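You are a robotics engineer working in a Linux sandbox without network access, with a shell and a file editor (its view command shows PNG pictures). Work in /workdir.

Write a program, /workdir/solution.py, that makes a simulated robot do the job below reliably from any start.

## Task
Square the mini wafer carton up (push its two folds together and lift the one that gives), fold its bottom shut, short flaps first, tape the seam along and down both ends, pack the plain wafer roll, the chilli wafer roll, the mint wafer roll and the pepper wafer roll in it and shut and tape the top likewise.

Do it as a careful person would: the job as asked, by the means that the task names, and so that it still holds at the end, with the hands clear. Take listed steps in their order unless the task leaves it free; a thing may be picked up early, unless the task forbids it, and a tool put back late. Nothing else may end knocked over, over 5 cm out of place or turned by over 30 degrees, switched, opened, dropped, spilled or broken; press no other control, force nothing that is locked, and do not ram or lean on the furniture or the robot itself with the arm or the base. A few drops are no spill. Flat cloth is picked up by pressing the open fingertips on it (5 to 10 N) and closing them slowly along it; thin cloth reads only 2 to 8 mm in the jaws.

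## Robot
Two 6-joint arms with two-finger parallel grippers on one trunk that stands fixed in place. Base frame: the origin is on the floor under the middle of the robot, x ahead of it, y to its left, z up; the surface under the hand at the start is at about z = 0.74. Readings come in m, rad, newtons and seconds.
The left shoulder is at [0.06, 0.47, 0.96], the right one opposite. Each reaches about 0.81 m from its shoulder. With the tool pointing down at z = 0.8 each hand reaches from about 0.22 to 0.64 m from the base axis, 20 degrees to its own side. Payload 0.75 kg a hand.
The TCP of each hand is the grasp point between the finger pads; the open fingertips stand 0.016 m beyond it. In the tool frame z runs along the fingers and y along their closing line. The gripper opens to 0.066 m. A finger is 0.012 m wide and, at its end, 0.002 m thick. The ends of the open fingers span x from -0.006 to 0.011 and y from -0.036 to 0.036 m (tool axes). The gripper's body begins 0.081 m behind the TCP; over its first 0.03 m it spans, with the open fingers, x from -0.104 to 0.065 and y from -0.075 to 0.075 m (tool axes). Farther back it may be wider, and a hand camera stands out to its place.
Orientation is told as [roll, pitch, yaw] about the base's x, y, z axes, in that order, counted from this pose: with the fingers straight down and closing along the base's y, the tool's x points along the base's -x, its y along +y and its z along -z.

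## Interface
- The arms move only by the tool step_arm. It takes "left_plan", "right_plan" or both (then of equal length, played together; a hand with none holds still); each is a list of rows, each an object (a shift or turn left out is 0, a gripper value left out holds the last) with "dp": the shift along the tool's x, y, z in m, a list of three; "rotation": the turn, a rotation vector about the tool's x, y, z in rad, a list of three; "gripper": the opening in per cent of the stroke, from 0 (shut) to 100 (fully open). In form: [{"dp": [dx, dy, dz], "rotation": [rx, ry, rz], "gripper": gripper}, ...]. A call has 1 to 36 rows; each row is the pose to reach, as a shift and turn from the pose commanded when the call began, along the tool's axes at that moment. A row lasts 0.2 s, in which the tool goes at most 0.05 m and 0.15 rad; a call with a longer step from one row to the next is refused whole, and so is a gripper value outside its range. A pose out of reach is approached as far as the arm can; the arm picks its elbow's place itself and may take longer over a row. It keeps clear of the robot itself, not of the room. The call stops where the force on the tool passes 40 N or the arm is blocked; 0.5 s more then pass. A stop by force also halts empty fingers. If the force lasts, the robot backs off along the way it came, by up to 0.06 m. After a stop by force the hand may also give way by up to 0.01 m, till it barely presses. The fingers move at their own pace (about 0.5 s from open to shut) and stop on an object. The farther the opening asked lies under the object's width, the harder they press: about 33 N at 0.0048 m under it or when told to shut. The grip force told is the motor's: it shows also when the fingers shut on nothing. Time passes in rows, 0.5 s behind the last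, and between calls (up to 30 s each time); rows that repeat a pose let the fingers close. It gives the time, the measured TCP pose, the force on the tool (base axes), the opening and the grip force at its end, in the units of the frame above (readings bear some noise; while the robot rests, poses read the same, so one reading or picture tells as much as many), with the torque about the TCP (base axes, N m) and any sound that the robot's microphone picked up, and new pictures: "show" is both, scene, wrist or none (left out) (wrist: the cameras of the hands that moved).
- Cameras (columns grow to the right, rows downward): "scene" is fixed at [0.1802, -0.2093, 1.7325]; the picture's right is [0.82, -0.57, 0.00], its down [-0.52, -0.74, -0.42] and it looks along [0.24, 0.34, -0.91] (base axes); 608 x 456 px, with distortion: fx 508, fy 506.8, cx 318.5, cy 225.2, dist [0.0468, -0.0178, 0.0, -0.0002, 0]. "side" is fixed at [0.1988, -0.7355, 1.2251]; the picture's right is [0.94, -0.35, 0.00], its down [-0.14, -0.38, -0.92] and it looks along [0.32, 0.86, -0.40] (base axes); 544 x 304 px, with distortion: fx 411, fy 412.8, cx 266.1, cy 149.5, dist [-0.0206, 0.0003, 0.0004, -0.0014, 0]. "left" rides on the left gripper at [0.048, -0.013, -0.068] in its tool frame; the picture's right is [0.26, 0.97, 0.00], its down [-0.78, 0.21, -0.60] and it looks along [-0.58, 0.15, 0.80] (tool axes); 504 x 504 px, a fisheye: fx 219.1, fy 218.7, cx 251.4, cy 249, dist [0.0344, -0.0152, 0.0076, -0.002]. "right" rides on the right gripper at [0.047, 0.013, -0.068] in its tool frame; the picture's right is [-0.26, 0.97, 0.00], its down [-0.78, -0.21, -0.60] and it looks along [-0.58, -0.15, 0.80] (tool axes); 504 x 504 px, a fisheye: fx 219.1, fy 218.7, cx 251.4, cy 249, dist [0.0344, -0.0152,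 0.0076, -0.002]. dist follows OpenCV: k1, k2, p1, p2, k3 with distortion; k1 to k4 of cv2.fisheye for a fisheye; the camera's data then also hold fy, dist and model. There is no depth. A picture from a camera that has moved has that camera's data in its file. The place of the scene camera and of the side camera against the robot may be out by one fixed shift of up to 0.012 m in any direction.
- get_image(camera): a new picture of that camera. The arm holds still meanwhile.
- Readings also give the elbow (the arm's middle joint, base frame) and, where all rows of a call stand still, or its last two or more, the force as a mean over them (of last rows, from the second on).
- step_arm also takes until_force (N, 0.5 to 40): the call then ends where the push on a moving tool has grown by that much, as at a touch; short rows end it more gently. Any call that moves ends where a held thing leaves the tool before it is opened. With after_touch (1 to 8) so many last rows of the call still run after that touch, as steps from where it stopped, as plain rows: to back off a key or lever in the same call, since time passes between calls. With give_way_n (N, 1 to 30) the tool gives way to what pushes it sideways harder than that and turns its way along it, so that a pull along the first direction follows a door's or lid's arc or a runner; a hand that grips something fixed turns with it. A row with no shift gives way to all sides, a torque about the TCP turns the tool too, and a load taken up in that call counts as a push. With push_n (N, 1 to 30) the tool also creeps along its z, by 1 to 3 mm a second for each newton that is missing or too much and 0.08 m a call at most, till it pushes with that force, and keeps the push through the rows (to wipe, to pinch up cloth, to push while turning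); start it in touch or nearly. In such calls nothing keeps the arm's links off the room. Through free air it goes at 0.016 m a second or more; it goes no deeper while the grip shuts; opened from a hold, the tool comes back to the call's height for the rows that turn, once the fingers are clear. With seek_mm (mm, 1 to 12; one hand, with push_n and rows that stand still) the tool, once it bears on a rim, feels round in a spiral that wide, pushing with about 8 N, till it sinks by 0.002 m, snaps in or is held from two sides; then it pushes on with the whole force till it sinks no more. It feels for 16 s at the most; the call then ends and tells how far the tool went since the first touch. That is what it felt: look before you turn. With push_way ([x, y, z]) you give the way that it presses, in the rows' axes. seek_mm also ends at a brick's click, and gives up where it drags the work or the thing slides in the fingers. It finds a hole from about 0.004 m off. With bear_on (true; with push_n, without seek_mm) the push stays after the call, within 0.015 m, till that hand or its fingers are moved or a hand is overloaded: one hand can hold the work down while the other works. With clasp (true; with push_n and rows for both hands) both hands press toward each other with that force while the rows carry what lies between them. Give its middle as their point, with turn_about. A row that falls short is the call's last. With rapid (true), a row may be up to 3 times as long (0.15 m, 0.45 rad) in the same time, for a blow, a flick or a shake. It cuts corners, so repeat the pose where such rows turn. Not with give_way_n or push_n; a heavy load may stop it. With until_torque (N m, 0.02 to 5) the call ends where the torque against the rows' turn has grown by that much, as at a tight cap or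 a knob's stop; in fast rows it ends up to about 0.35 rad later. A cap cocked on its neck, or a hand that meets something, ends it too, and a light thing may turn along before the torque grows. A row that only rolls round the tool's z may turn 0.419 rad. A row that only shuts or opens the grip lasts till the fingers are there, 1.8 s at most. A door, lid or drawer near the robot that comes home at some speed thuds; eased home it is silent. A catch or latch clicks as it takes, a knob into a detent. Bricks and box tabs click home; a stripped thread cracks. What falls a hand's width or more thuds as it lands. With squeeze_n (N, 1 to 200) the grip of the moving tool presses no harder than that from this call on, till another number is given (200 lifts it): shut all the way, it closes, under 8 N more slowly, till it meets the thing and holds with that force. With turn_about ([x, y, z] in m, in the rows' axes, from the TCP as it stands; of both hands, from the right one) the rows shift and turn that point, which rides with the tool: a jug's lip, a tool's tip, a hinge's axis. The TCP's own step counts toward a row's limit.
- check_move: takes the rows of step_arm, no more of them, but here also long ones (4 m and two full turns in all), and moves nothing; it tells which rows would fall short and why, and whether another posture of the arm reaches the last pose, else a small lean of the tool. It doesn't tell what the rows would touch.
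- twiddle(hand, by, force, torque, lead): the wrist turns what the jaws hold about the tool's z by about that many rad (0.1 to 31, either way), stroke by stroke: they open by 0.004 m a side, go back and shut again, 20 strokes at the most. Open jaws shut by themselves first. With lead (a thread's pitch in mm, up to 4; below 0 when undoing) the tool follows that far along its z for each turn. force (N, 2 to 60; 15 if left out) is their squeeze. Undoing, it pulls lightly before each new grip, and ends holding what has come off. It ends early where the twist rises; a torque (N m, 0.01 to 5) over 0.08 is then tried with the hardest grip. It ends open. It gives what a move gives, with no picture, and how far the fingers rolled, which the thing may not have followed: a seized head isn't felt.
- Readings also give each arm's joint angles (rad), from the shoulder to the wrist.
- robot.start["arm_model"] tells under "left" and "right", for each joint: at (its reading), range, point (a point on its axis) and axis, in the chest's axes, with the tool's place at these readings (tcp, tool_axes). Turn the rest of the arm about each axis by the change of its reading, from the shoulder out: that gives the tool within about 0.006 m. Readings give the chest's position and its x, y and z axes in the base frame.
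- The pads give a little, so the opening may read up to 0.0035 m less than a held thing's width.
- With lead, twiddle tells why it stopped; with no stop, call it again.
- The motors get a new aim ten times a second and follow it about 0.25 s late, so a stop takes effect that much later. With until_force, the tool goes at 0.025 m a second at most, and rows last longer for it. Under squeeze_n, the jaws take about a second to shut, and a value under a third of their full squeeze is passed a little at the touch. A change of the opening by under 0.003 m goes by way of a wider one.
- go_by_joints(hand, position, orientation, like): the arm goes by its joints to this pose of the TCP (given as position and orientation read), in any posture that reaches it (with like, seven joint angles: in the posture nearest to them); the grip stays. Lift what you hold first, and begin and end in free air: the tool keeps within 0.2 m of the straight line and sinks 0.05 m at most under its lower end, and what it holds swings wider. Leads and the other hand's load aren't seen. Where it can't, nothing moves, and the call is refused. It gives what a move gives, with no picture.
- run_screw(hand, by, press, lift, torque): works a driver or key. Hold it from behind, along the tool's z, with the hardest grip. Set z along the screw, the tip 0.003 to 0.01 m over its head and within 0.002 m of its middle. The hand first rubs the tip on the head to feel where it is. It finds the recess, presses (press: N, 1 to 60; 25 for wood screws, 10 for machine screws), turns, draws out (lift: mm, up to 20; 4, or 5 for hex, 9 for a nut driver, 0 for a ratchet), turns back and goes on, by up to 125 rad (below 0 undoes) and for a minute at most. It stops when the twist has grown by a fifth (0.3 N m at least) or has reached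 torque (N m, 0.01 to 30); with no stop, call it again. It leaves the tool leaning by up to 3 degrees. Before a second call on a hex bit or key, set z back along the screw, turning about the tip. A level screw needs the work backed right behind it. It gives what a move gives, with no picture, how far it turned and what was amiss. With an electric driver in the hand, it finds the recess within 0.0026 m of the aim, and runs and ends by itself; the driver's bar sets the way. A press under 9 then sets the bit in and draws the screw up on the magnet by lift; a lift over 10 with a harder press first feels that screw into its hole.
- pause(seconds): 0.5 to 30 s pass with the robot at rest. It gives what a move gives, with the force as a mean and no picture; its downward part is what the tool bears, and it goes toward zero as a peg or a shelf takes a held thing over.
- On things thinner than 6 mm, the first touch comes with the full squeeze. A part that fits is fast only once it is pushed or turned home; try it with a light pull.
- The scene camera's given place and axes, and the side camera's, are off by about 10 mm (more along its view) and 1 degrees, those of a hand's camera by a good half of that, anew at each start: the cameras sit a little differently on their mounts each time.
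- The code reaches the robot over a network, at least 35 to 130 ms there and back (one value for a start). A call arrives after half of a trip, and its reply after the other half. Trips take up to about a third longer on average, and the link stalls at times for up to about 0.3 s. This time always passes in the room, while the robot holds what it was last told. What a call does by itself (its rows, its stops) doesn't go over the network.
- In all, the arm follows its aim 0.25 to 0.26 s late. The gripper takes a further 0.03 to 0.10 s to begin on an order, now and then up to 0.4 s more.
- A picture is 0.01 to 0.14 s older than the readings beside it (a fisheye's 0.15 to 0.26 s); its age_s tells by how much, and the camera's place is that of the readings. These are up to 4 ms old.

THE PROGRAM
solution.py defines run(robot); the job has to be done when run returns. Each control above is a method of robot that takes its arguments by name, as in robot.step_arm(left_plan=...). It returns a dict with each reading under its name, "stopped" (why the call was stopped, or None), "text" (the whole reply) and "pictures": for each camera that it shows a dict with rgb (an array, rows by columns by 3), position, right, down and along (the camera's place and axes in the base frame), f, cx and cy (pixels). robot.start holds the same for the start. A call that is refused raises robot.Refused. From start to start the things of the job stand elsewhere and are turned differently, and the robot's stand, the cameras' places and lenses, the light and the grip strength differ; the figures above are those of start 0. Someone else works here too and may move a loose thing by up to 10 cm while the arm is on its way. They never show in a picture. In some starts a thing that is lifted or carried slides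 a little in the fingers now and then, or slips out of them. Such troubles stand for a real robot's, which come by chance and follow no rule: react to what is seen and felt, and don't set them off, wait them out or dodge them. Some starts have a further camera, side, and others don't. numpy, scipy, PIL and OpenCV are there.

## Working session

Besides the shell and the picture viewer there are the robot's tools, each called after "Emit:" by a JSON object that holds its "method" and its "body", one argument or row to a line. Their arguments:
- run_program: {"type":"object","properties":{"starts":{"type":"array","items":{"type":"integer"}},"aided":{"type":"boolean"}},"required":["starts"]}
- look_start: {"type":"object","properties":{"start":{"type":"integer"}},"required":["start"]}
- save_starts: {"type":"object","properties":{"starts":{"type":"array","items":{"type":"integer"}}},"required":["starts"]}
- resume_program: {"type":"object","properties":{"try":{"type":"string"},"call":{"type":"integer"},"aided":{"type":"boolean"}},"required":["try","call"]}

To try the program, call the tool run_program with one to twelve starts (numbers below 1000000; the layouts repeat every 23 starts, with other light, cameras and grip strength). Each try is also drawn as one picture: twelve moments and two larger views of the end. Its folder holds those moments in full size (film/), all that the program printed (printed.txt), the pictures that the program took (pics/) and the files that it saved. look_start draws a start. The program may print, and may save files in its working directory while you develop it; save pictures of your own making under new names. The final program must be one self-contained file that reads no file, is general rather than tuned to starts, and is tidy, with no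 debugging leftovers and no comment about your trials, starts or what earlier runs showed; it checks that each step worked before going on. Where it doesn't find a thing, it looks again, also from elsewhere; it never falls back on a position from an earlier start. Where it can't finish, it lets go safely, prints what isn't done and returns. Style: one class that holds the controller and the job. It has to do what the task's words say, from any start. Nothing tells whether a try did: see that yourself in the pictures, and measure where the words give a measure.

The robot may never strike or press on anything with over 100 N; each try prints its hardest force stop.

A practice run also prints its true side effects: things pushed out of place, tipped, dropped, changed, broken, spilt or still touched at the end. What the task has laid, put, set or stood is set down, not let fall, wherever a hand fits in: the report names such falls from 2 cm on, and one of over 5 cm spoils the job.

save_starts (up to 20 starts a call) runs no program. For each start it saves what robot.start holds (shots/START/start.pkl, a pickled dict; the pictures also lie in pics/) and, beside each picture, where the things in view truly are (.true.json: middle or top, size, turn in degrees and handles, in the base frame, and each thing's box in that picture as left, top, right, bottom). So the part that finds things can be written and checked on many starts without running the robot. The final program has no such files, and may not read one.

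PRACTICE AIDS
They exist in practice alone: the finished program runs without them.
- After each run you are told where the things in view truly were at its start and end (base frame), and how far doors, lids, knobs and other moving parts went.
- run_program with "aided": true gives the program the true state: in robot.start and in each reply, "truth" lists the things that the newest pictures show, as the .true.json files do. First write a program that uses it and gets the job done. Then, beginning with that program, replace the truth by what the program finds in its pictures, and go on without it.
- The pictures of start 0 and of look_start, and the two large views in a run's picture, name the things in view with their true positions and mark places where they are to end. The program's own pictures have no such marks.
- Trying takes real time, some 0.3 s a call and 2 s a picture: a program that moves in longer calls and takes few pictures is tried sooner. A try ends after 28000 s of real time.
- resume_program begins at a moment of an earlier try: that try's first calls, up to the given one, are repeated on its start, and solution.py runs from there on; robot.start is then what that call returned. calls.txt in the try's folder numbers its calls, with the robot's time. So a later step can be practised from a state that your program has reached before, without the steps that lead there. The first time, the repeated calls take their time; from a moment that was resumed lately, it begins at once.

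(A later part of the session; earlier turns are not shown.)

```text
truly, at the end (base frame, m): mini wafer carton middle [0.445, -0.038, 0.782], turned -88.0 degrees; plain wafer roll middle [0.368, 0.049, 0.772], turned -175.0 degrees; mini wafer carton inside top [0.371, -0.04, 0.748], turned -88.0 degrees; chilli wafer roll middle [0.38, -0.135, 0.772], turned -178.0 degrees; mint wafer roll middle [0.368, -0.005, 0.769], turned -178.0 degrees; pepper wafer roll middle [0.374, -0.075, 0.769], turned -176.0 degrees; red tape gun middle [0.389, -0.383, 0.769], turned 7.0 degrees; mini wafer carton right wall middle [0.375, -0.162, 0.782], turned to 89.7 degrees (shut 90.0, open 0.0); mini wafer carton right top flap middle [0.373, -0.125, 0.819], turned to 89.9 degrees (shut 90.0, open 0.0); mini wafer carton left wall middle [0.367, 0.081, 0.782], turned to 89.7 degrees (shut 90.0, open 0.0); mini wafer carton left top flap middle [0.368, 0.044, 0.819], turned to 89.9 degrees (shut 90.0, open 0.0); mini wafer carton back top flap middle [0.333, -0.042, 0.823], turned to 90.0 degrees (shut 90.0, open 0.0)
truly, parts that move: mini wafer carton front bottom flap turns from 90 (shut) to 0 (open) degrees: 0 at the start, 0 to 90.3 on the way, 90 at the end; mini wafer carton left bottom flap turns from 90 (shut) to 0 (open) degrees: 0 at the start, 0 to 107.2 on the way, 89.7 at the end; mini wafer carton back bottom flap turns from 90 (shut) to 0 (open) degrees: 0 at the start, 0 to 90.3 on the way, 90 at the end; mini wafer carton left wall turns from 90 (shut) to 0 (open) degrees: 2 at the start, 2 to 135 on the way, 89.7 at the end; mini wafer carton back wall turns from 90 (shut) to 0 (open) degrees: 178 at the start, 45 to 178 on the way, 90.3 at the end;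 mini wafer carton front top flap turns from 90 (shut) to 0 (open) degrees: 0 at the start, -1.3 to 90.3 on the way, 90.3 at the end; mini wafer carton left top flap turns from 90 (shut) to 0 (open) degrees: 0 at the start, 0 to 107.2 on the way, 89.9 at the end; mini wafer carton back top flap turns from 90 (shut) to 0 (open) degrees: 0 at the start, -1.6 to 90.3 on the way, 90 at the end
The carton is packed and taped.

start 84: the program ran to its end; ended at 987 s after 472 calls; force stops 0; side effects: none; picture: runs/112_start84/film.png
truly, at the start (base frame, m): mini wafer carton middle [0.365, 0.032, 0.742], turned -90.0 degrees; plain wafer roll middle [0.25, 0.27, 0.765], turned -88.0 degrees; mini wafer carton inside top [0.33, 0.032, 0.816], turned -90.0 degrees; chilli wafer roll middle [0.336, 0.262, 0.765], turned -93.0 degrees; mint wafer roll middle [0.422, 0.27, 0.765], turned -89.0 degrees; pepper wafer roll middle [0.508, 0.262, 0.765], turned -92.0 degrees; mini wafer carton front bottom flap middle [0.287, 0.032, 0.742], turned to 0.0 degrees (shut 90.0, open 0.0); mini wafer carton left bottom flap middle [0.291, 0.08, 0.748], turned to 0.0 degrees (shut 90.0, open 0.0); mini wafer carton left wall middle [0.365, 0.08, 0.748], turned to 2.0 degrees (shut 90.0, open 0.0); mini wafer carton back bottom flap middle [0.287, -0.112, 0.751], turned to 0.0 degrees (shut 90.0, open 0.0); mini wafer carton back wall middle [0.365, -0.112, 0.751], turned to 178.0 degrees (shut 90.0, open 0.0); mini wafer carton front top flap middle [0.443, 0.032, 0.742], turned to 0.0 degrees (shut 90.0, open 0.0); mini wafer carton left top flap middle [0.439, 0.08, 0.748], turned to 0.0 degrees (shut 90.0, open 0.0); mini wafer carton right bottom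 flap middle [0.291, -0.16, 0.744], turned to -0.0 degrees (shut 90.0, open 0.0); mini wafer carton right wall middle [0.365, -0.16, 0.744], turned to 2.0 degrees (shut 90.0, open 0.0); mini wafer carton back top flap middle [0.443, -0.112, 0.751], turned to 0.0 degrees (shut 90.0, open 0.0)
truly, at the end (base frame, m): mini wafer carton middle [0.456, -0.039, 0.782], turned -88.0 degrees; plain wafer roll middle [0.384, 0.054, 0.772], turned -178.0 degrees; mini wafer carton inside top [0.382, -0.041, 0.748], turned -88.0 degrees; chilli wafer roll middle [0.385, -0.136, 0.772], turned -178.0 degrees; mint wafer roll middle [0.385, -0.077, 0.769], turned -178.0 degrees; pepper wafer roll middle [0.383, -0.01, 0.769], turned 178.0 degrees; red tape gun middle [0.395, -0.38, 0.769], turned 7.0 degrees; mini wafer carton right wall middle [0.385, -0.163, 0.782], turned to 89.9 degrees (shut 90.0, open 0.0); mini wafer carton right top flap middle [0.384, -0.126, 0.819], turned to 90.0 degrees (shut 90.0, open 0.0); mini wafer carton right bottom flap middle [0.384, -0.126, 0.745], turned to 89.7 degrees (shut 90.0, open 0.0); mini wafer carton left wall middle [0.378, 0.081, 0.782], turned to 89.9 degrees (shut 90.0, open 0.0); mini wafer carton back top flap middle [0.344, -0.042, 0.823], turned to 89.9 degrees (shut 90.0, open 0.0); mini wafer carton left top flap middle [0.379, 0.044, 0.819], turned to 90.0 degrees (shut 90.0, open 0.0)
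truly, parts that move: mini wafer carton front bottom flap turns from 90 (shut) to 0 (open) degrees: 0 at the start, -1.3 to 90.3 on the way, 90 at the end; mini wafer carton left bottom flap turns from 90 (shut) to 0 (open) degrees: 0 at the start, 0 to 106.7 on the way, 89.7 at the end; mini wafer carton left wall turns from 90 (shut) to 0 (open) degrees: 2 at the start, 2 to 135 on the way, 89.9 at the end; mini wafer carton back bottom flap turns from 90 (shut) to 0 (open) degrees: 0 at the start, -1.5 to 90.3 on the way, 90 at the end; mini wafer carton back wall turns from 90 (shut) to 0 (open) degrees: 178 at the start, 45 to 178 on the way, 90.1 at the end; mini wafer carton front top flap turns from 90 (shut) to 0 (open) degrees: 0 at the start, -2.2 to 90.3 on the way, 90.3 at the end; mini wafer carton left top flap turns from 90 (shut) to 0 (open) degrees: 0 at the start, 0 to 106.6 on the way, 90 at the end; mini wafer carton right bottom flap turns from 90 (shut) to 0 (open) degrees: -0 at the start, -0 to 106.2 on the way, 89.7 at the end
Trouble while trying to pack the chilli roll: the chilli roll is not well between the fingers.
The carton is packed and taped.
```

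```bash
cd /workdir; for s in 62 29 115 70 71 72 74 76 80 84; do echo "$s: $(grep -E " (first|last|bare) " runs/112_start$s/notes.txt | grep -v "\[\], \[\[\|\]\], \[\]\]" | sed -E 's/^#[0-9]+ //; s/ 0\.0[0-9]+ -?0\.[0-9]+$//' | tr '\n' ';')"; done; echo; sed -n '/== pack the plain/,/== pack the pepper/p' runs/112_start71/notes.txt | cut -c1-170
```

```text
62: first 9 [1];last 2 [2];bare [[]];first 6 [2];last 1 [1];bare [[]];
29: first 12 [1];last 4 [2];bare [[]];first 12 [2];last 4 [3];bare [[]];
115: first 6 [1];last 0 [1];bare [[]];first 3 [2];last 1 [0, 1];bare [[]];
70: first 9 [1];last 0 [2];bare [[]];first 9 [2];last 1 [2];bare [[]];
71: first 12 [1];last 0 [1];bare [[]];first 12 [2];last 1 [4];bare [[]];
72: first 3 [1];last 0 [1];bare [[[-6.0, 123.0, -48.0]]];bare [[[-6.0, 123.0, -48.0]]];bare [[[-6.0, 123.0, -48.0]]];first 3 [1];last 0 [2];bare [[]];first 3 [2];last 0 [3];bare [[]];
74: first 3 [1];last 0 [2];bare [[]];first 3 [2];last 0 [3];bare [[]];
76: first 9 [1];last 2 [1];first 9 [1];last 3 [0, 2];bare [[]];first 12 [2];last 1 [0, 1];bare [[]];
80: first 6 [1];last 0 [2];bare [[]];first 3 [2];last 0 [3];bare [[]];
84: first 9 [0, 1];last 0 [1];bare [[]];first 6 [2];last 2 [0, 0, 2];bare [[]];

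== pack the plain roll #248 t=551
#250 packed 0.060
#253 roll 0.366 0.278 86.186 0.067 0.998 0
#256 sits chilli 1.000 0.048
#257 berth -0.060 0.120
#259 approach 0.121 0.710
#261 box 336,-109 yaw 68 roll 90 sh 90 fl 0,0,0,0 fit 0.73,0.47,0.62,0.62 || wall 90 bot 90/90/90/? top -0/1/2/-0 c=327,-142,782 yaw -112 tilt 90
#275 box 322,-143 yaw 68 roll 90 sh 90 fl 0,0,0,0 fit 0.99 || wall ? bot ?/?/?/? top ?/?/?/?
#278 approach 0.001 0.940
#284 box 370,18 yaw 90 roll 90 sh 90 fl 0,0,0,0 fit 0.97,0.46 || wall ? bot ?/?/?/? top ?/?/?/?
#286 packed 0.060
#289 roll 0.368 0.334 86.348 0.064 0.998 0
#292 roll 0.368 0.330 86.100 0.068 0.998 0
#295 sits chilli 1.000 0.048
#296 berth -0.060 0.120
#298 approach 0.001 0.993
#299 sits chilli 1.000 0.048
#305 box 370,17 yaw 91 roll 90 sh 90 fl 0,0,0,0 fit 0.98 || wall 90 bot 90/90/?/90 top -1/1/1/-0 c=375,18,782 yaw -90 tilt 90
#307 packed 0.060 -0.058
== pack the chilli roll #307 t=661
#309 packed 0.060 -0.058
#312 roll 0.467 0.313 77.905 0.210 0.978 0
#315 sits mint 1.000 0.049
#316 berth 0.000 0.058
#318 approach 0.000 0.960
#319 sits mint 1.000 0.049
#325 box 369,15 yaw 91 roll 90 sh 90 fl 0,0,0,0 fit 0.90 || wall 90 bot 90/90/?/90 top -1/1/1/-0 c=375,18,782 yaw -90 tilt 90
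#327 packed 0.077 -0.073 0.001
== pack the mint roll #327 t=693
#329 packed 0.077 -0.075 0.001
#331 approach 0.004 0.977
#331 room -0.037 -0.025
#336 packed 0.097 -0.094 0.031
#339 roll 0.563 0.321 75.069 0.258 0.966 -18
#342 sits pepper 1.000 0.048
#343 berth -0.032 0.062
#345 approach 0.106 0.626
#347 box 263,-17 yaw 101 roll 90 sh 90 fl 0,0,0,0 fit 0.65,0.40,0.43,1.00 || wall 90 bot 90/?/90/90 top 2/1/1/-0 c=272,-14,782 yaw -79 tilt 90
#349 approach 0.000 1.000
#350 sits pepper 0.658 0.048
#356 box 265,-21 yaw 101 roll 90 sh 90 fl 0,0,0,0 fit 1.00 || wall 90 bot 90/90/90/? top 2/1/1/-0 c=273,-19,782 yaw -79 tilt 90
#359 approach 0.004 0.892
#365 box 310,16 yaw 92 roll 90 sh 90 fl 0,0,0,0 fit 0.98,0.98 || wall 90 bot 90/?/90/90 top 1/1/1/-0 c=318,16,782 yaw -88 tilt 90
#368 approach 0.003 0.949
#374 box 314,16 yaw 91 roll 90 sh 90 fl 0,0,0,0 fit 0.98,0.98 || wall 90 bot 90/?/90/90 top 1/1/1/-0 c=322,17,782 yaw -89 tilt 90
#377 approach 0.002 0.937
#383 box 317,17 yaw 91 roll 90 sh 90 fl 0,0,0,0 fit 0.98,0.98 || wall 90 bot 90/?/90/90 top 1/1/1/-0 c=325,18,782 yaw -90 tilt 90
#386 approach 0.003 0.953
#392 box 321,17 yaw 90 roll 90 sh 90 fl 0,0,0,0 fit 0.98,0.98 || wall 90 bot 90/?/90/90 top 1/1/1/-0 c=328,18,782 yaw -90 tilt 90
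#401 box 323,17 yaw 90 roll 90 sh 90 fl 0,0,0,0 fit 0.85 || wall 90 bot 90/?/90/90 top 1/1/1/-0 c=328,18,782 yaw -90 tilt 90
#404 approach 0.003 0.955
#410 box 324,17 yaw 90 roll 90 sh 90 fl 0,0,0,0 fit 0.97,0.96 || wall 90 bot 90/?/90/90 top 1/1/1/-0 c=330,18,782 yaw -90 tilt 90
#413 approach 0.002 0.955
#419 box 326,18 yaw 90 roll 90 sh 90 fl 0,0,0,0 fit 0.91,0.91 || wall 90 bot 90/?/90/90 top 1/1/1/-0 c=332,18,782 yaw -90 tilt 90
#422 approach 0.002 0.956
#428 box 329,18 yaw 90 roll 90 sh 90 fl 0,0,0,0 fit 0.91,0.90 || wall 90 bot 90/?/90/90 top 1/1/1/-0 c=336,18,782 yaw -90 tilt 90
#431 approach 0.002 0.956
#437 box 332,17 yaw 90 roll 90 sh 90 fl 0,0,0,0 fit 0.91,0.90 || wall 90 bot 90/?/90/90 top 1/1/1/-0 c=338,18,782 yaw -90 tilt 90
#446 box 333,17 yaw 90 roll 90 sh 90 fl 0,0,0,0 fit 0.86 || wall 90 bot 90/?/90/90 top 1/1/1/-0 c=338,18,782 yaw -90 tilt 90
#448 packed 0.099 -0.098 0.038 -0.031
== pack the pepper roll #448 t=930
```

```bash
cd /workdir; ls; wc -l src/*.py; cat src/5_shut.py
```

```text
__pycache__
dev
pics
runs
shots
solution.py
src
start0
tmp
  205 src/0_head.py
  234 src/1_motion.py
  194 src/2_vision.py
  276 src/3_find.py
  174 src/4_square.py
  111 src/5_shut.py
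  305 src/6_tape.py
  140 src/7_pack.py
  117 src/8_job.py
 1756 total

    # ------------------------------------------------------------------ shutting the flaps

    def flap_row(self, hand, name, angle, radius=0.055, off=0.004, along=0.0):
        """A shut fingertip `off` the outside of an upper flap that is folded in by `angle`."""
        middle, edge, out = self.box_walls(self.box)[name]
        inward = -heading(self.box['yaw']) * SIDE[hand]
        if name in HANDS:
            hinge, out, axes = middle + Z * SHORT_HINGE, -inward, frame(inward * sin(50) - Z * cos(50), -X)
        else:
            upright = Z * cos(18) + out * sin(18)
            hinge, axes = middle + Z * LONG_HINGE + edge * along, frame(inward * sin(40) - upright * cos(40), upright)
        return tip_at(hinge + (Z * cos(angle) - out * sin(angle)) * radius + (out * cos(angle) + Z * sin(angle)) * off,
                      axes, 0)

    def rim_row(self, hand, aside, lean, twist, gap, out=0.0, up=0.0):
        """A finger that lies over an end's rim, `aside` from its middle, and holds the short flap down. The hand
        leans toward the robot and twists, so that its other finger can fold the far long flap."""
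        middle, edge, _ = self.box_walls(self.box)[hand]
        inward, far = -heading(self.box['yaw']) * SIDE[hand], heading(self.box['yaw'] - 90)
        far, upright = far * cos(lean) + Z * sin(lean), Z * cos(lean) - far * sin(lean)
        fingers, back = inward * sin(54) - upright * cos(54), inward * cos(54) + upright * sin(54)
        across, back = far * cos(twist) + back * sin(twist), back * cos(twist) - far * sin(twist)
        rim = middle + edge * aside + Z * (SHORT_HINGE + up) - inward * out
        return tip_at(rim + fingers * 0.036 + back * 0.0108 + across * (gap / 2 + 0.0117), frame(fingers, back), gap)

    def crease_short_flaps(self):
        """Bend both short flaps well in, so that they spring back only part of the way. This squares the walls."""
        def row(hand, angle, radius=0.05, off=0.004):
            return self.flap_row(hand, hand, angle, radius, off)

        self.centre_box()
        self.approach_box(lambda hand: row(hand, 0, 0.08, 0.05))
        self.expect({'left': 56, 'right': 56, 'shear': max(self.box['shear'], 87)}, {'left': 56}, {'right': 56}, {})
        self.sweep(row, [(0, 0.08, 0.05), (0, 0.05, 0.02), (0, 0.05, 0.004)], 3)
        self.sweep(row, [(0,), (112,)], 14, hold=8)
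        self.check('creased')
        self.sweep(row, [(112, 0.05, 0.004), (60, 0.05, 0.02), (40, 0.06, 0.06)], 4)
        self.find_box()

    def shut_flaps(self):
        """Hold the short flaps down, fold the long ones over them and press these flat."""
        def row(hand, lean, twist, gap, out, up):
            if hand == 'left':
                return self.rim_row(hand, -0.041, 0, 0, 0, out, up)
            return self.rim_row(hand, 0.021, lean, twist, gap, out, up)

        def near(angle, radius, off):
            return self.flap_row('left', 'near', angle, radius, off, -0.065)

        def far(angle, radius, off):
            return self.flap_row('right', 'far', angle, radius, off, -0.085)

        over, down = (8, 12, STROKE, 0.04, 0.07), (8, 12, STROKE, 0, RIM)
        half, most, whole = (25, 25, 0.062, 0, RIM), (37, 34, 0.045, 0, RIM), (39, 35, 0.036, 0, RIM)
        self.centre_box()
        self.approach_box(lambda hand: row(hand, *over))
        across = heading(self.box['yaw'] - 90)
        self.expect({'near': 52, 'far': 52, 'left': 87, 'right': 87}, {'near': 20, 'far': 20})
        self.sweep(row, [over, (8, 12, STROKE, 0.005, 0.03), down], 5)
        self.press(dict.fromkeys(HANDS, -Z * 11))
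        self.check('short')
        self.sweep(row, [down, half, most, whole], 4, ['right'])
        self.check('far')
        self.release({'left': heading(self.box['yaw']) * 0.06 + Z * 0.09})
        self.move({'left': [near(0, 0.11, 0.03), near(0, 0.06, 0.025)]})
        for angles, force in (((0, 15, 30), 5), ((45, 60), 7), ((78,), 8)):
            self.move({'left': [near(angle, 0.053, 0.004) for angle in angles]}, 0.008,
                      push={'left': (across * cos(angles[-1]) - Z * sin(angles[-1])) * force})
            self.check(f'near{angles[-1]}')
        self.sweep(row, [whole, most, half], 3, ['right'], push={'right': 0 * Z})
        self.sweep(row, [half, (25, 25, 0.062, 0.06, 0.045), (25, 25, 0.062, 0.06, 0.12)], 4, ['right'])
        self.move({'left': near(90, 0.053, 0.003)}, 0.005, push={'left': -Z * 12})
        self.feel_shut('left')
        self.check('near90')
        self.travel({'right': far(25, 0.11, 0.03)})
        self.move({'right': far(25, 0.058, 0.012)})
        self.move({'right': [far(angle, 0.055, 0.004) for angle in (35, 50, 70, 90)]}, 0.008, push={'right': -Z * 9})
        self.feel_shut('right')
        self.check('both')
        self.call('pause', seconds=10)
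        self.release(dict.fromkeys(HANDS, Z * 0.1))
        self.long_flaps_set = True
        self.find_box()

    def feel_shut(self, hand):
        """A fingertip that presses on a long flap has to come to rest level with the carton's top."""
        self.note('shut', hand, self.tip(hand)[2] - self.top()[2])
        if abs(self.tip(hand)[2] - self.top()[2]) > 0.008:
            self.long_flaps_set = False
            raise RuntimeError('a long flap does not lie flat')

    def turn_box(self, x, y, yaw):
        """Take the standing carton between two fingertips and slide it round on the table. For a long reach, the
        hands lean farther toward their shoulders."""
        def leaning(stretch, hand, x, y, yaw, out, up):
            bearing, lean = 90 + (yaw - 90) * ({'left': 0.8, 'right': 0.45}[hand] - 0.35 * stretch), 27 + 22 * stretch
            axes = frame(-heading(bearing) * SIDE[hand] * sin(lean) - Z * cos(lean), -Z * SIDE[hand])
            return tip_at(np.array([x, y, self.box['z'] + up]) + heading(yaw) * SIDE[hand] * (END + out), axes, 0)

        def row(hand, *key):
            rows = [leaning(stretch, hand, *key) for stretch in np.linspace(0, 1, 41)]
            return next((row for row in rows if np.linalg.norm(self.wrist(hand, row)) < 0.585), rows[-1])

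        self.approach_box(lambda hand: row(hand, self.box['x'], self.box['y'], self.box['yaw'], 0.035, 0.13))
        start, end = [self.box[key] for key in ('x', 'y', 'yaw')], [x, y, yaw]
        self.expect({'x': x, 'y': y, 'yaw': yaw}, {})
        self.sweep(row, [start + [0.035, 0.13], start + [0.025, 0.013], start + [-0.002, 0.013]], 5)
        self.sweep(row, [start + [-0.002, 0.013], end + [-0.002, 0.013]], 18, hold=2)
        self.sweep(row, [end + [-0.002, 0.013], end + [0.025, 0.016], end + [0.035, 0.13]], 4)
        self.find_box()
```

```bash
cd /workdir; cat src/0_head.py src/1_motion.py
```

```text
"""Square up the mini wafer carton, shut and tape its bottom, pack four rolls, shut and tape its top.

Lengths are in metres, forces in newtons, joint angles in radians and all other angles in degrees.
A pose is (position, axes); a row of a motion is (position, axes, jaw gap or None).
"""
import contextlib
import math

import cv2
import numpy as np
from scipy import sparse
from scipy.spatial.transform import Rotation

X, Y, Z = np.eye(3)
HANDS = ('left', 'right')
SIDE = {'left': 1, 'right': -1}
TABLE = 0.74

# The arms; the left one mirrors the right one.
SHOULDER = np.array([0.06, -0.47, 0.96])
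MIRROR = np.diag([1.0, -1.0, 1.0])
TOOL_DOWN = np.diag([-1.0, 1.0, -1.0])
UPPER_ARM, FOREARM, HAND, ELBOW_BEND = 0.3059, 0.3, 0.1997, 0.1974
JOINT_LOW = np.array([-3.054, -1.815, 0.035, -3.054, -1.832, -3.054])
JOINT_HIGH = np.array([3.054, 1.221, 3.106, 3.054, 2.199, 3.054])
JOINT_STIFFNESS = np.array([150.0, 230.0, 220.0, 55.0, 75.0, 10.0])
STROKE, TIP = 0.066, 0.016
FINGER = np.array([(x, y, 0.019) for x in (-0.006, 0.004) for y in (-0.002, 0.005)]
                  + [(x, y, -0.06) for x in (-0.028, 0.028) for y in (-0.001, 0.034)])
HAND_HULL = np.array(
    [(0, y, TIP) for y in (-0.035, 0, 0.035)] + [(x, y, -0.035) for x in (-0.012, 0.012) for y in (-0.048, 0.048)]
    + [(x, y, z) for x in (-0.028, 0.028) for y in (-0.075, -0.03, 0.03, 0.075) for z in (-0.081, -0.111)]
    + [(x, y, z) for x in (-0.104, -0.065) for y in (-0.022, 0.022) for z in (-0.096, -0.13)]
    + [(0.065, y, -0.066) for y in (-0.025, 0.025)]
    + [(x, y, -0.2) for x in (-0.035, 0.035) for y in (-0.035, 0.035)])
CALIBRATION_POSTURES = np.array([
    (-0.07, 0.44, 1.82, 1.02, 1.16, -1.89), (1.33, -0.23, 2.15, -0.96, 0.85, -2.74),
    (1.52, 0.97, 0.56, -0.65, 1.82, -0.33), (1.36, -0.01, 2.26, -1.29, 0.82, 0.33),
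    (0.84, 1.03, 0.50, 0.61, 1.59, 1.85), (-0.01, 0.05, 2.11, 1.01, 1.28, 2.09),
    (0.85, 0.20, 1.45, 0.30, 1.15, 0.60)])

# The carton: inner length and width, flap length, the card's thickness, and the hinges' heights over its middle.
LENGTH, WIDTH, FLAP, CARD = 0.24, 0.145, 0.073, 0.0036
LONG_HINGE, SHORT_HINGE = 0.041, 0.037
END = LENGTH / 2 + CARD
RIM, FLAT = 0.002, 10
FLAPS = ('near', 'far', 'left', 'right')
CLOSING_SITE, PACKING_SITE = (0.366, -0.05), (0.366, 0.015)
TAPING_SITE, TURNING_SITE = (0.383, -0.094, 144), (0.385, -0.04, 90)
ASIDE_SITES = (0.37, 0.04, 150), (0.39, 0.04, 90), (0.42, -0.06, 90)
ROLLS, ROLL_RADIUS = ('plain', 'chilli', 'mint', 'pepper'), 0.025

# Colours: the range of hue, and the saturations at which a pixel begins to count and counts in full.
COLOURS = {'card': (24, 100, 0.12, 0.26), 'red': (-30, 24, 0.14, 0.3), 'label': (26, 48, 0.45, 0.6),
           'plain': (50, 95, 0.55, 0.8), 'chilli': (-15, 24, 0.5, 0.9),
           'mint': (110, 175, 0.25, 0.55), 'pepper': (190, 260, 0.22, 0.45)}


def sin(angle):
    return math.sin(math.radians(angle))


def cos(angle):
    return math.cos(math.radians(angle))


def unit(vector):
    return np.asarray(vector, float) / np.linalg.norm(vector)


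def heading(angle):
    return np.array([cos(angle), sin(angle), 0.0])


def rotation(vector):
    return Rotation.from_rotvec(vector).as_matrix()


def rotation_vector(matrix):
    return Rotation.from_matrix(matrix).as_rotvec()


def turn(axis, angle):
    return rotation(unit(axis) * math.radians(angle))


def about_y(radians):
    c, s = math.cos(radians), math.sin(radians)
    return np.array([[c, 0, s], [0, 1, 0], [-s, 0, c]])


def about_z(radians):
    c, s = math.cos(radians), math.sin(radians)
    return np.array([[c, -s, 0], [s, c, 0], [0, 0, 1]])


def frame(along, x):
    """Tool axes with the fingers pointing `along` and the tool's x as near to `x` as can be."""
    along = unit(along)
    x = unit(x - along * (x @ along))
    return np.column_stack([x, np.cross(along, x), along])


def tip_at(point, axes, gap=None):
    return point - axes[:, 2] * TIP, axes, gap


def hand_outline(row):
    """Points on the backs of a hand's fingers and round its body."""
    position, axes, gap = row
    backs = [(x, side * (gap / 2 + 0.002 + 0.27 * back), TIP - back)
             for x in (-0.012, 0.012) for side in (-1, 1) for back in np.linspace(0, 0.08, 9)]
    return position + np.vstack([backs, HAND_HULL[7:]]) @ axes.T


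def between(start, end, count):
    """`count` evenly spaced poses after `start`, the last one at `end`."""
    swing = rotation_vector(end[1] @ start[1].T)
    return [(start[0] + (end[0] - start[0]) * k / count, rotation(swing * k / count) @ start[1])
            for k in range(1, count + 1)]


def distance(a, b):
    """The shift (m) and the turn (rad) between two poses."""
    return np.linalg.norm(a[0] - b[0]), np.linalg.norm(rotation_vector(a[1] @ b[1].T))


def forward(hand, q):
    elbow = SHOULDER + about_z(q[0]) @ about_y(q[1] + ELBOW_BEND)[:, 2] * UPPER_ARM
    forearm = about_z(q[0]) @ about_y(q[1] + q[2])
    axes = forearm @ about_z(q[3]) @ about_y(q[4]) @ about_z(q[5])
    position = elbow + forearm[:, 2] * FOREARM + axes[:, 2] * HAND
    return (MIRROR @ position, MIRROR @ axes @ MIRROR) if hand == 'left' else (position, axes)


def inverse(hand, pose, near=None):
    """The joint angles for a pose (those nearest to `near`, if given), or None beyond the arm's length."""
    position, axes = (MIRROR @ pose[0], MIRROR @ pose[1] @ MIRROR) if hand == 'left' else pose[:2]
    wrist = position - axes[:, 2] * HAND - SHOULDER
    bend = (wrist @ wrist - UPPER_ARM ** 2 - FOREARM ** 2) / (2 * UPPER_ARM * FOREARM)
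    if abs(bend) > 1:
        return None
    elbow, waist = math.acos(bend), math.atan2(wrist[1], wrist[0])
    shoulder = (math.atan2(math.hypot(wrist[0], wrist[1]), wrist[2])
                - math.atan2(FOREARM * math.sin(elbow), UPPER_ARM + FOREARM * bend))
    rest = (about_z(waist) @ about_y(shoulder + elbow)).T @ axes
    q = np.array([waist, shoulder - ELBOW_BEND, elbow + ELBOW_BEND, math.atan2(rest[1, 2], rest[0, 2]),
                  math.acos(np.clip(rest[2, 2], -1, 1)), math.atan2(rest[2, 1], -rest[2, 0])])
    if near is None:
        return q
    options = np.array([q, q * [1, 1, 1, 1, -1, 1] + [0, 0, 0, math.pi, 0, math.pi]])
    options = near + (options - near + math.pi) % math.tau - math.pi
    return options[np.abs(options - near).sum(axis=1).argmin()]


def jacobian(hand, q):
    position, axes = forward(hand, q)
    columns = []
    for nudge in np.eye(6) * 1e-5:
        moved, turned = forward(hand, q + nudge)
        spin = turned @ axes.T
        columns.append([*(moved - position), spin[2, 1], spin[0, 2], spin[1, 0]])
    return np.array(columns).T / 1e-5


def joint_lag(q, way):
    """How far the soft joints come to rest behind their command, having last moved `way` (-1 to 1)."""
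    lever = UPPER_ARM * math.sin(q[1] + ELBOW_BEND) + 0.6 * FOREARM * math.sin(q[1] + q[2]) + 0.01
    rising = np.array([3.2, 1.2 - 14 * lever, 3.4, 3.0, 3.5, 3.3])
    falling = np.array([-2.9, -15 - 82 * lever, -13.6, -3.0, -3.7, -3.3])
    return (rising + falling + way * (rising - falling)) / 2000


def ramp(values, low, high):
    return np.clip((values - low) / (high - low), 0, 1)


def slab(centre, *half_edges):
    """The corners of a block."""
    corners = np.array([centre], float)
    for edge in half_edges:
        corners = np.vstack([corners + edge, corners - edge])
    return corners


def disc(centre, first, second, half_height):
    """Points round both rims of a cylinder."""
    angles = np.linspace(0, math.tau, 24, endpoint=False)[:, None]
    rim = centre + np.cos(angles) * first + np.sin(angles) * second
    return np.vstack([rim + half_height, rim - half_height])


# The tape gun in its own frame: handle, roll, hub and the tape's run to the roller.
GUN_PARTS = [(slab((X + Y) * 0.001, X * 0.065, Y * 0.0105, Z * 0.015), 'red'),
             (disc(np.array([0.125, 0.0275, 0]), X * 0.054, Y * 0.054, Z * 0.025), 'card'),
             (disc(np.array([0.125, 0.0275, 0.025]), X * 0.0355, Y * 0.0355, Z * 0.001), 'red'),
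             (slab(np.array([0.198, 0.003, 0]), np.array([0.024, -0.046, 0]), Z * 0.025), 'card')]
# Seen from its other side, it also shows the hub's back and a grey plate.
GUN_BACK = [(GUN_PARTS[2][0] * [1, 1, -1], 'red'),
            (np.array([(x, y, -0.028) for x, y in ((0.049, 0.039), (0.154, 0.039), (0.234, -0.027), (0.229, -0.038),
                                                   (0.049, -0.016))]), None)]
ROLLER, ROLLER_RADIUS = np.array([0.23, -0.03, 0]), 0.015
GUN_GRASP, GUN_MIDDLE, GUN_WEIGHT = 0.04, 0.089, 3.4


class CartonJob:
    """The arms' controller, the vision and the job. A step that fails raises RuntimeError."""

    def __init__(self, robot):
        self.robot = robot
        self.reply = robot.start
        self.offset = {hand: np.zeros(6) for hand in HANDS}
        self.sent, self.aim, self.joints, self.way, self.push, self.anchored = {}, {}, {}, {}, {}, {}
        self.told_mount = {}
        for hand in HANDS:
            self.take_over(hand)
            position, axes = self.read_pose(hand)
            place, view = self.told_camera(robot.start['pictures'][hand])
            self.told_mount[hand] = axes.T @ (place - position), axes.T @ view
        self.mount = dict(self.told_mount)
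        self.white = {}
        self.load = {hand: np.zeros((0, 3)) for hand in HANDS}
        self.sounds = ''
        self.leaflet_foot = 0.62
        self.box, self.outcomes = None, []
        self.put_down = {}
        self.gun = self.gun_place = self.held = None
        self.gun_taken = self.strip_laid = False
        self.rolls, self.packed, self.misses = {}, {}, []
        self.long_flaps_set = False
        self.taped = set()
        self.squarings = self.strips = 0

    # ------------------------------------------------------------------ moving the arms

    def read_pose(self, hand):
        axes = Rotation.from_euler('xyz', self.reply[hand + '_orientation']).as_matrix() @ TOOL_DOWN
        return np.array(self.reply[hand + '_position']), axes

    def read_joints(self, hand):
        return np.delete(np.array(self.reply[hand + '_joint angles']), 2)

    def pose(self, hand):
        """Where the tool truly is."""
        return forward(hand, self.read_joints(hand) + self.offset[hand])

    def tip(self, hand):
        position, axes = self.pose(hand)
        return position + axes[:, 2] * TIP

    def gap(self, hand):
        return self.reply[hand + '_finger_gap']

    def holding(self, hand):
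        return len(self.load[hand]) > 0

    def take_over(self, hand):
        """Go on from where the arm stands; its command is unknown until it next goes by its joints."""
        self.sent[hand], self.aim[hand] = self.read_pose(hand), self.pose(hand)
        self.joints[hand] = self.read_joints(hand)
        self.way[hand], self.push[hand], self.anchored[hand] = np.zeros(6), np.zeros(3), False

    def solve(self, hand, pose, near=None, margin=0.0):
        """The joint readings that truly put the tool at a pose, or None if it is out of reach."""
        q = inverse(hand, pose, None if near is None else near + self.offset[hand])
        if q is None:
            return None
        q = q - self.offset[hand]
        return q if min((q - JOINT_LOW).min(), (JOINT_HIGH - q).min()) >= margin else None

    @staticmethod
    def wrist(hand, row):
        """The way from the shoulder to the wrist."""
        return row[0] - row[1][:, 2] * HAND - SHOULDER * [1, -SIDE[hand], 1]

    def leeway(self, hand, rows):
        """How far the joints keep from their limits through some rows; minus infinity where the arm can't follow."""
        postures = [self.solve(hand, row) for row in rows]
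        if any(q is None for q in postures) or np.abs(np.diff(postures, axis=0)).max() > 1.5:
            return -np.inf
        return min((postures - JOINT_LOW).min(), (JOINT_HIGH - postures).min(), np.abs(postures)[:, 4].min())

    def call(self, control, **arguments):
        try:
            self.reply = getattr(self.robot, control)(**arguments)
        except self.robot.Refused as refusal:
            raise RuntimeError(f'the robot refused a move ({refusal})') from refusal
        self.sounds += ' '.join(line for line in self.reply['text'].split('\n') if 'heard' in line)

    def commands(self, hand, track, push, rise):
        """For each row: the command that makes up for the joints' lag and adds the push, and the arm's state."""
        q, way, rows = self.joints[hand], self.way[hand], []
        for k, row in enumerate(track):
            goal = self.solve(hand, row, q)
            if goal is None or np.abs(goal - q).max() > 0.8:
                raise RuntimeError(f'the {hand} arm does not reach {np.round(row[0], 3)}')
            way, q = np.clip(way + (goal - q) / 0.002, -1, 1), goal
            force = self.push[hand] + (push - self.push[hand]) * min(1, (k + 1) / rise)
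            give = jacobian(hand, q)[:3].T @ force / JOINT_STIFFNESS if force.any() else 0
            rows.append((forward(hand, q + joint_lag(q, way) + give), row[:2], q, way, row[2]))
        return rows

    def play(self, tracks, push=None, rise=None, hold=1, **options):
        """Run one list of rows for each hand. `push` (a force for each hand) builds up over `rise` rows and stays."""
        count = max(map(len, tracks.values()))
        push = {hand: np.array((push or {}).get(hand, self.push[hand]), float) for hand in tracks}
        plans = {hand: self.commands(hand, track + track[-1:] * (count + hold - len(track)), push[hand], rise or count)
                 for hand, track in tracks.items()}
        rows, last = [], dict(self.sent)
        for k in range(count + hold):
            spans = np.array([distance(last[hand], plan[k][0]) for hand, plan in plans.items()])
            pieces = max(1, math.ceil((spans / (0.049, 0.147)).max()))
            lines = {hand: between(last[hand], plan[k][0], pieces) for hand, plan in plans.items()}
            rows += [{hand: (lines[hand][j], *plans[hand][k][1:]) for hand in plans} for j in range(pieces)]
            last = {hand: plan[k][0] for hand, plan in plans.items()}
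        self.push.update(push)
        for first in range(0, len(rows), 36):
            chunk, arguments = rows[first:first + 36], dict(options)
            for hand in plans:
                position, axes = self.sent[hand]
                arguments[hand + '_plan'] = [
                    {'dp': (axes.T @ (command[0] - position)).tolist(),
                     'rotation': rotation_vector(axes.T @ command[1]).tolist(),
                     **({} if gap is None else {'gripper': float(np.clip(100 * gap / STROKE, 0, 100))})}
                    for command, *_, gap in (row[hand] for row in chunk)]
            self.call('step_arm', **arguments)
            for hand in plans:
                self.sent[hand], self.aim[hand], self.joints[hand], self.way[hand] = chunk[-1][hand][:4]
            if self.reply['stopped']:
                for hand in HANDS:
                    self.take_over(hand)
                raise RuntimeError(self.reply['stopped'])

    def move(self, goals, speed=0.025, spin=0.1, rows=1, **options):
        """Straight lines through one row, or a list of rows, for each hand; `speed` and `spin` are per row."""
        goals = {hand: goal if isinstance(goal, list) else [goal] for hand, goal in goals.items()}
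        tracks, last = {hand: [] for hand in goals}, dict(self.aim)
        for k in range(max(map(len, goals.values()))):
            leg = {hand: goal[min(k, len(goal) - 1)] for hand, goal in goals.items()}
            spans = np.array([distance(last[hand], row) for hand, row in leg.items()])
            count = max(rows, math.ceil((spans / (speed, spin)).max() - 1e-6))
            for hand, row in leg.items():
                tracks[hand] += [(*pose, row[2]) for pose in between(last[hand], row, count)]
            last = leg
        self.play(tracks, **options)

    def shift(self, shifts, **options):
        self.move({hand: (self.aim[hand][0] + by, self.aim[hand][1], None) for hand, by in shifts.items()}, **options)

    def sweep(self, row_at, keys, rows, hands=HANDS, **options):
        """Follow `row_at(hand, *key)` while the key glides through `keys`, in `rows` rows from each to the next."""
        keys = np.array(keys, float)
        steps = [a + (b - a) * k / rows for a, b in zip(keys, keys[1:]) for k in range(1, rows + 1)]
        self.play({hand: [row_at(hand, *key) for key in [keys[0]] + steps] for hand in hands}, **options)

    def grip(self, hand, gap, **options):
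        self.play({hand: [(*self.aim[hand], gap)]}, hold=3, **options)

    def let_go(self, hand, gap):
        self.load[hand] = np.zeros((0, 3))
        self.grip(hand, gap, squeeze_n=200)

    def press(self, push, rows=4):
        self.play({hand: [(*self.aim[hand], None)] * rows for hand in push}, push=push, hold=2)

    def release(self, shifts, **options):
        self.shift(shifts, push=dict.fromkeys(shifts, np.zeros(3)), rise=1, **options)

    def clearance(self, hand, pose):
        """How far a hand and its load keep from the table's things, the deck, the leaflet and the other hand."""
        points = pose[0] + np.vstack([HAND_HULL, self.load[hand]]) @ pose[1].T
        x, _, z = points.T
        other = self.aim['left' if hand == 'right' else 'right']
        room = [z - 0.8, np.maximum(x - 0.165, z - 0.835), (self.leaflet_foot - x) * sin(60) + (z - TABLE) * cos(60),
                np.linalg.norm(points - other[0] + other[1][:, 2] * 0.08, axis=1) - 0.11]
        return np.array([part.min() for part in room] + [self.apart(self.box, points) if self.box else 1])

    def allowed(self, hand, rows):
        """Whether the arm can follow some rows without coming nearer to the robot's body than the robot lets it."""
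        if self.leeway(hand, rows) < 0:
            return False
        position, axes = self.sent[hand]
        plan = [{'dp': (axes.T @ (place - position)).tolist(), 'rotation': rotation_vector(axes.T @ turned).tolist()}
                for place, turned in (forward(hand, self.solve(hand, row)) for row in rows)]
        return "robot's body" not in self.robot.check_move(**{hand + '_plan': plan})['text']

    def route(self, hand, goal):
        """Joint postures that lead to the goal's through free air."""
        start = self.joints[hand]

        def room(q):
            return self.clearance(hand, forward(hand, q + self.offset[hand]))

        def free(a, b):
            needed = np.minimum(0.025, np.minimum(room(a), room(b)) - 0.003)
            shares = np.linspace(0, 1, 3 + int(np.abs(b - a).max() / 0.05))[1:-1]
            return all((room(a + (b - a) * share) >= needed).all() for share in shares)

        def raised(q, height):
            position, axes = forward(hand, q + self.offset[hand])
            lifted = self.solve(hand, (position + Z * height, axes), q, 0.02)
            return q - [0, 2 * height, 0, 0, 0, 0] if lifted is None else lifted

        rest = self.solve(hand, self.rest_pose(hand))
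        detours = [[]] + [[raised(start, a), raised(goal, b)][(a == 0):2 - (b == 0)] for a, b in (
            (0, 0.05), (0.05, 0), (0.05, 0.05), (0, 0.11), (0.11, 0), (0.11, 0.11), (0.18, 0.18))]
        detours += [[rest], [raised(start, 0.08), rest, raised(goal, 0.08)], [raised(start, 0.2), rest, raised(goal, 0.2)]]
        for detour in detours:
            stops = [start, *detour, goal]
            if all(free(a, b) for a, b in zip(stops, stops[1:])):
                return stops
        raise RuntimeError(f'the {hand} arm finds no free way')

    def travel(self, goals, hold=1):
        """Go through free air to a row for each hand."""
        tracks = {}
        for hand, row in goals.items():
            goal = self.solve(hand, row)
            if goal is None:
                raise RuntimeError(f'the {hand} arm does not reach {np.round(row[0], 3)}')
            stops, tracks[hand] = self.route(hand, goal), []
            for a, b in zip(stops, stops[1:]):
                shift, swing = distance(forward(hand, a), forward(hand, b))
                count = math.ceil(max(shift / 0.04, swing / 0.13, np.abs(b - a).max() / 0.17, 1))
                tracks[hand] += [(*forward(hand, a + (b - a) * k / count + self.offset[hand]), row[2])
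                                 for k in range(1, count + 1)]
        self.play(tracks, push={hand: self.push[hand] * self.holding(hand) for hand in goals}, hold=hold)
        for hand in goals:
            if not self.anchored[hand]:
                q = self.joints[hand]
                position, axes = self.sent[hand] = forward(hand, q + joint_lag(q, self.way[hand]))
                self.call('go_by_joints', hand=hand, position=position.tolist(), like=np.insert(q, 2, 0).tolist(),
                          orientation=Rotation.from_matrix(axes @ TOOL_DOWN).as_euler('xyz').tolist())
                self.anchored[hand] = not self.reply['stopped']

    @staticmethod
    def rest_pose(hand, gap=None):
        return np.array([0.3, SIDE[hand] * 0.42, 1.05]), TOOL_DOWN, gap
```

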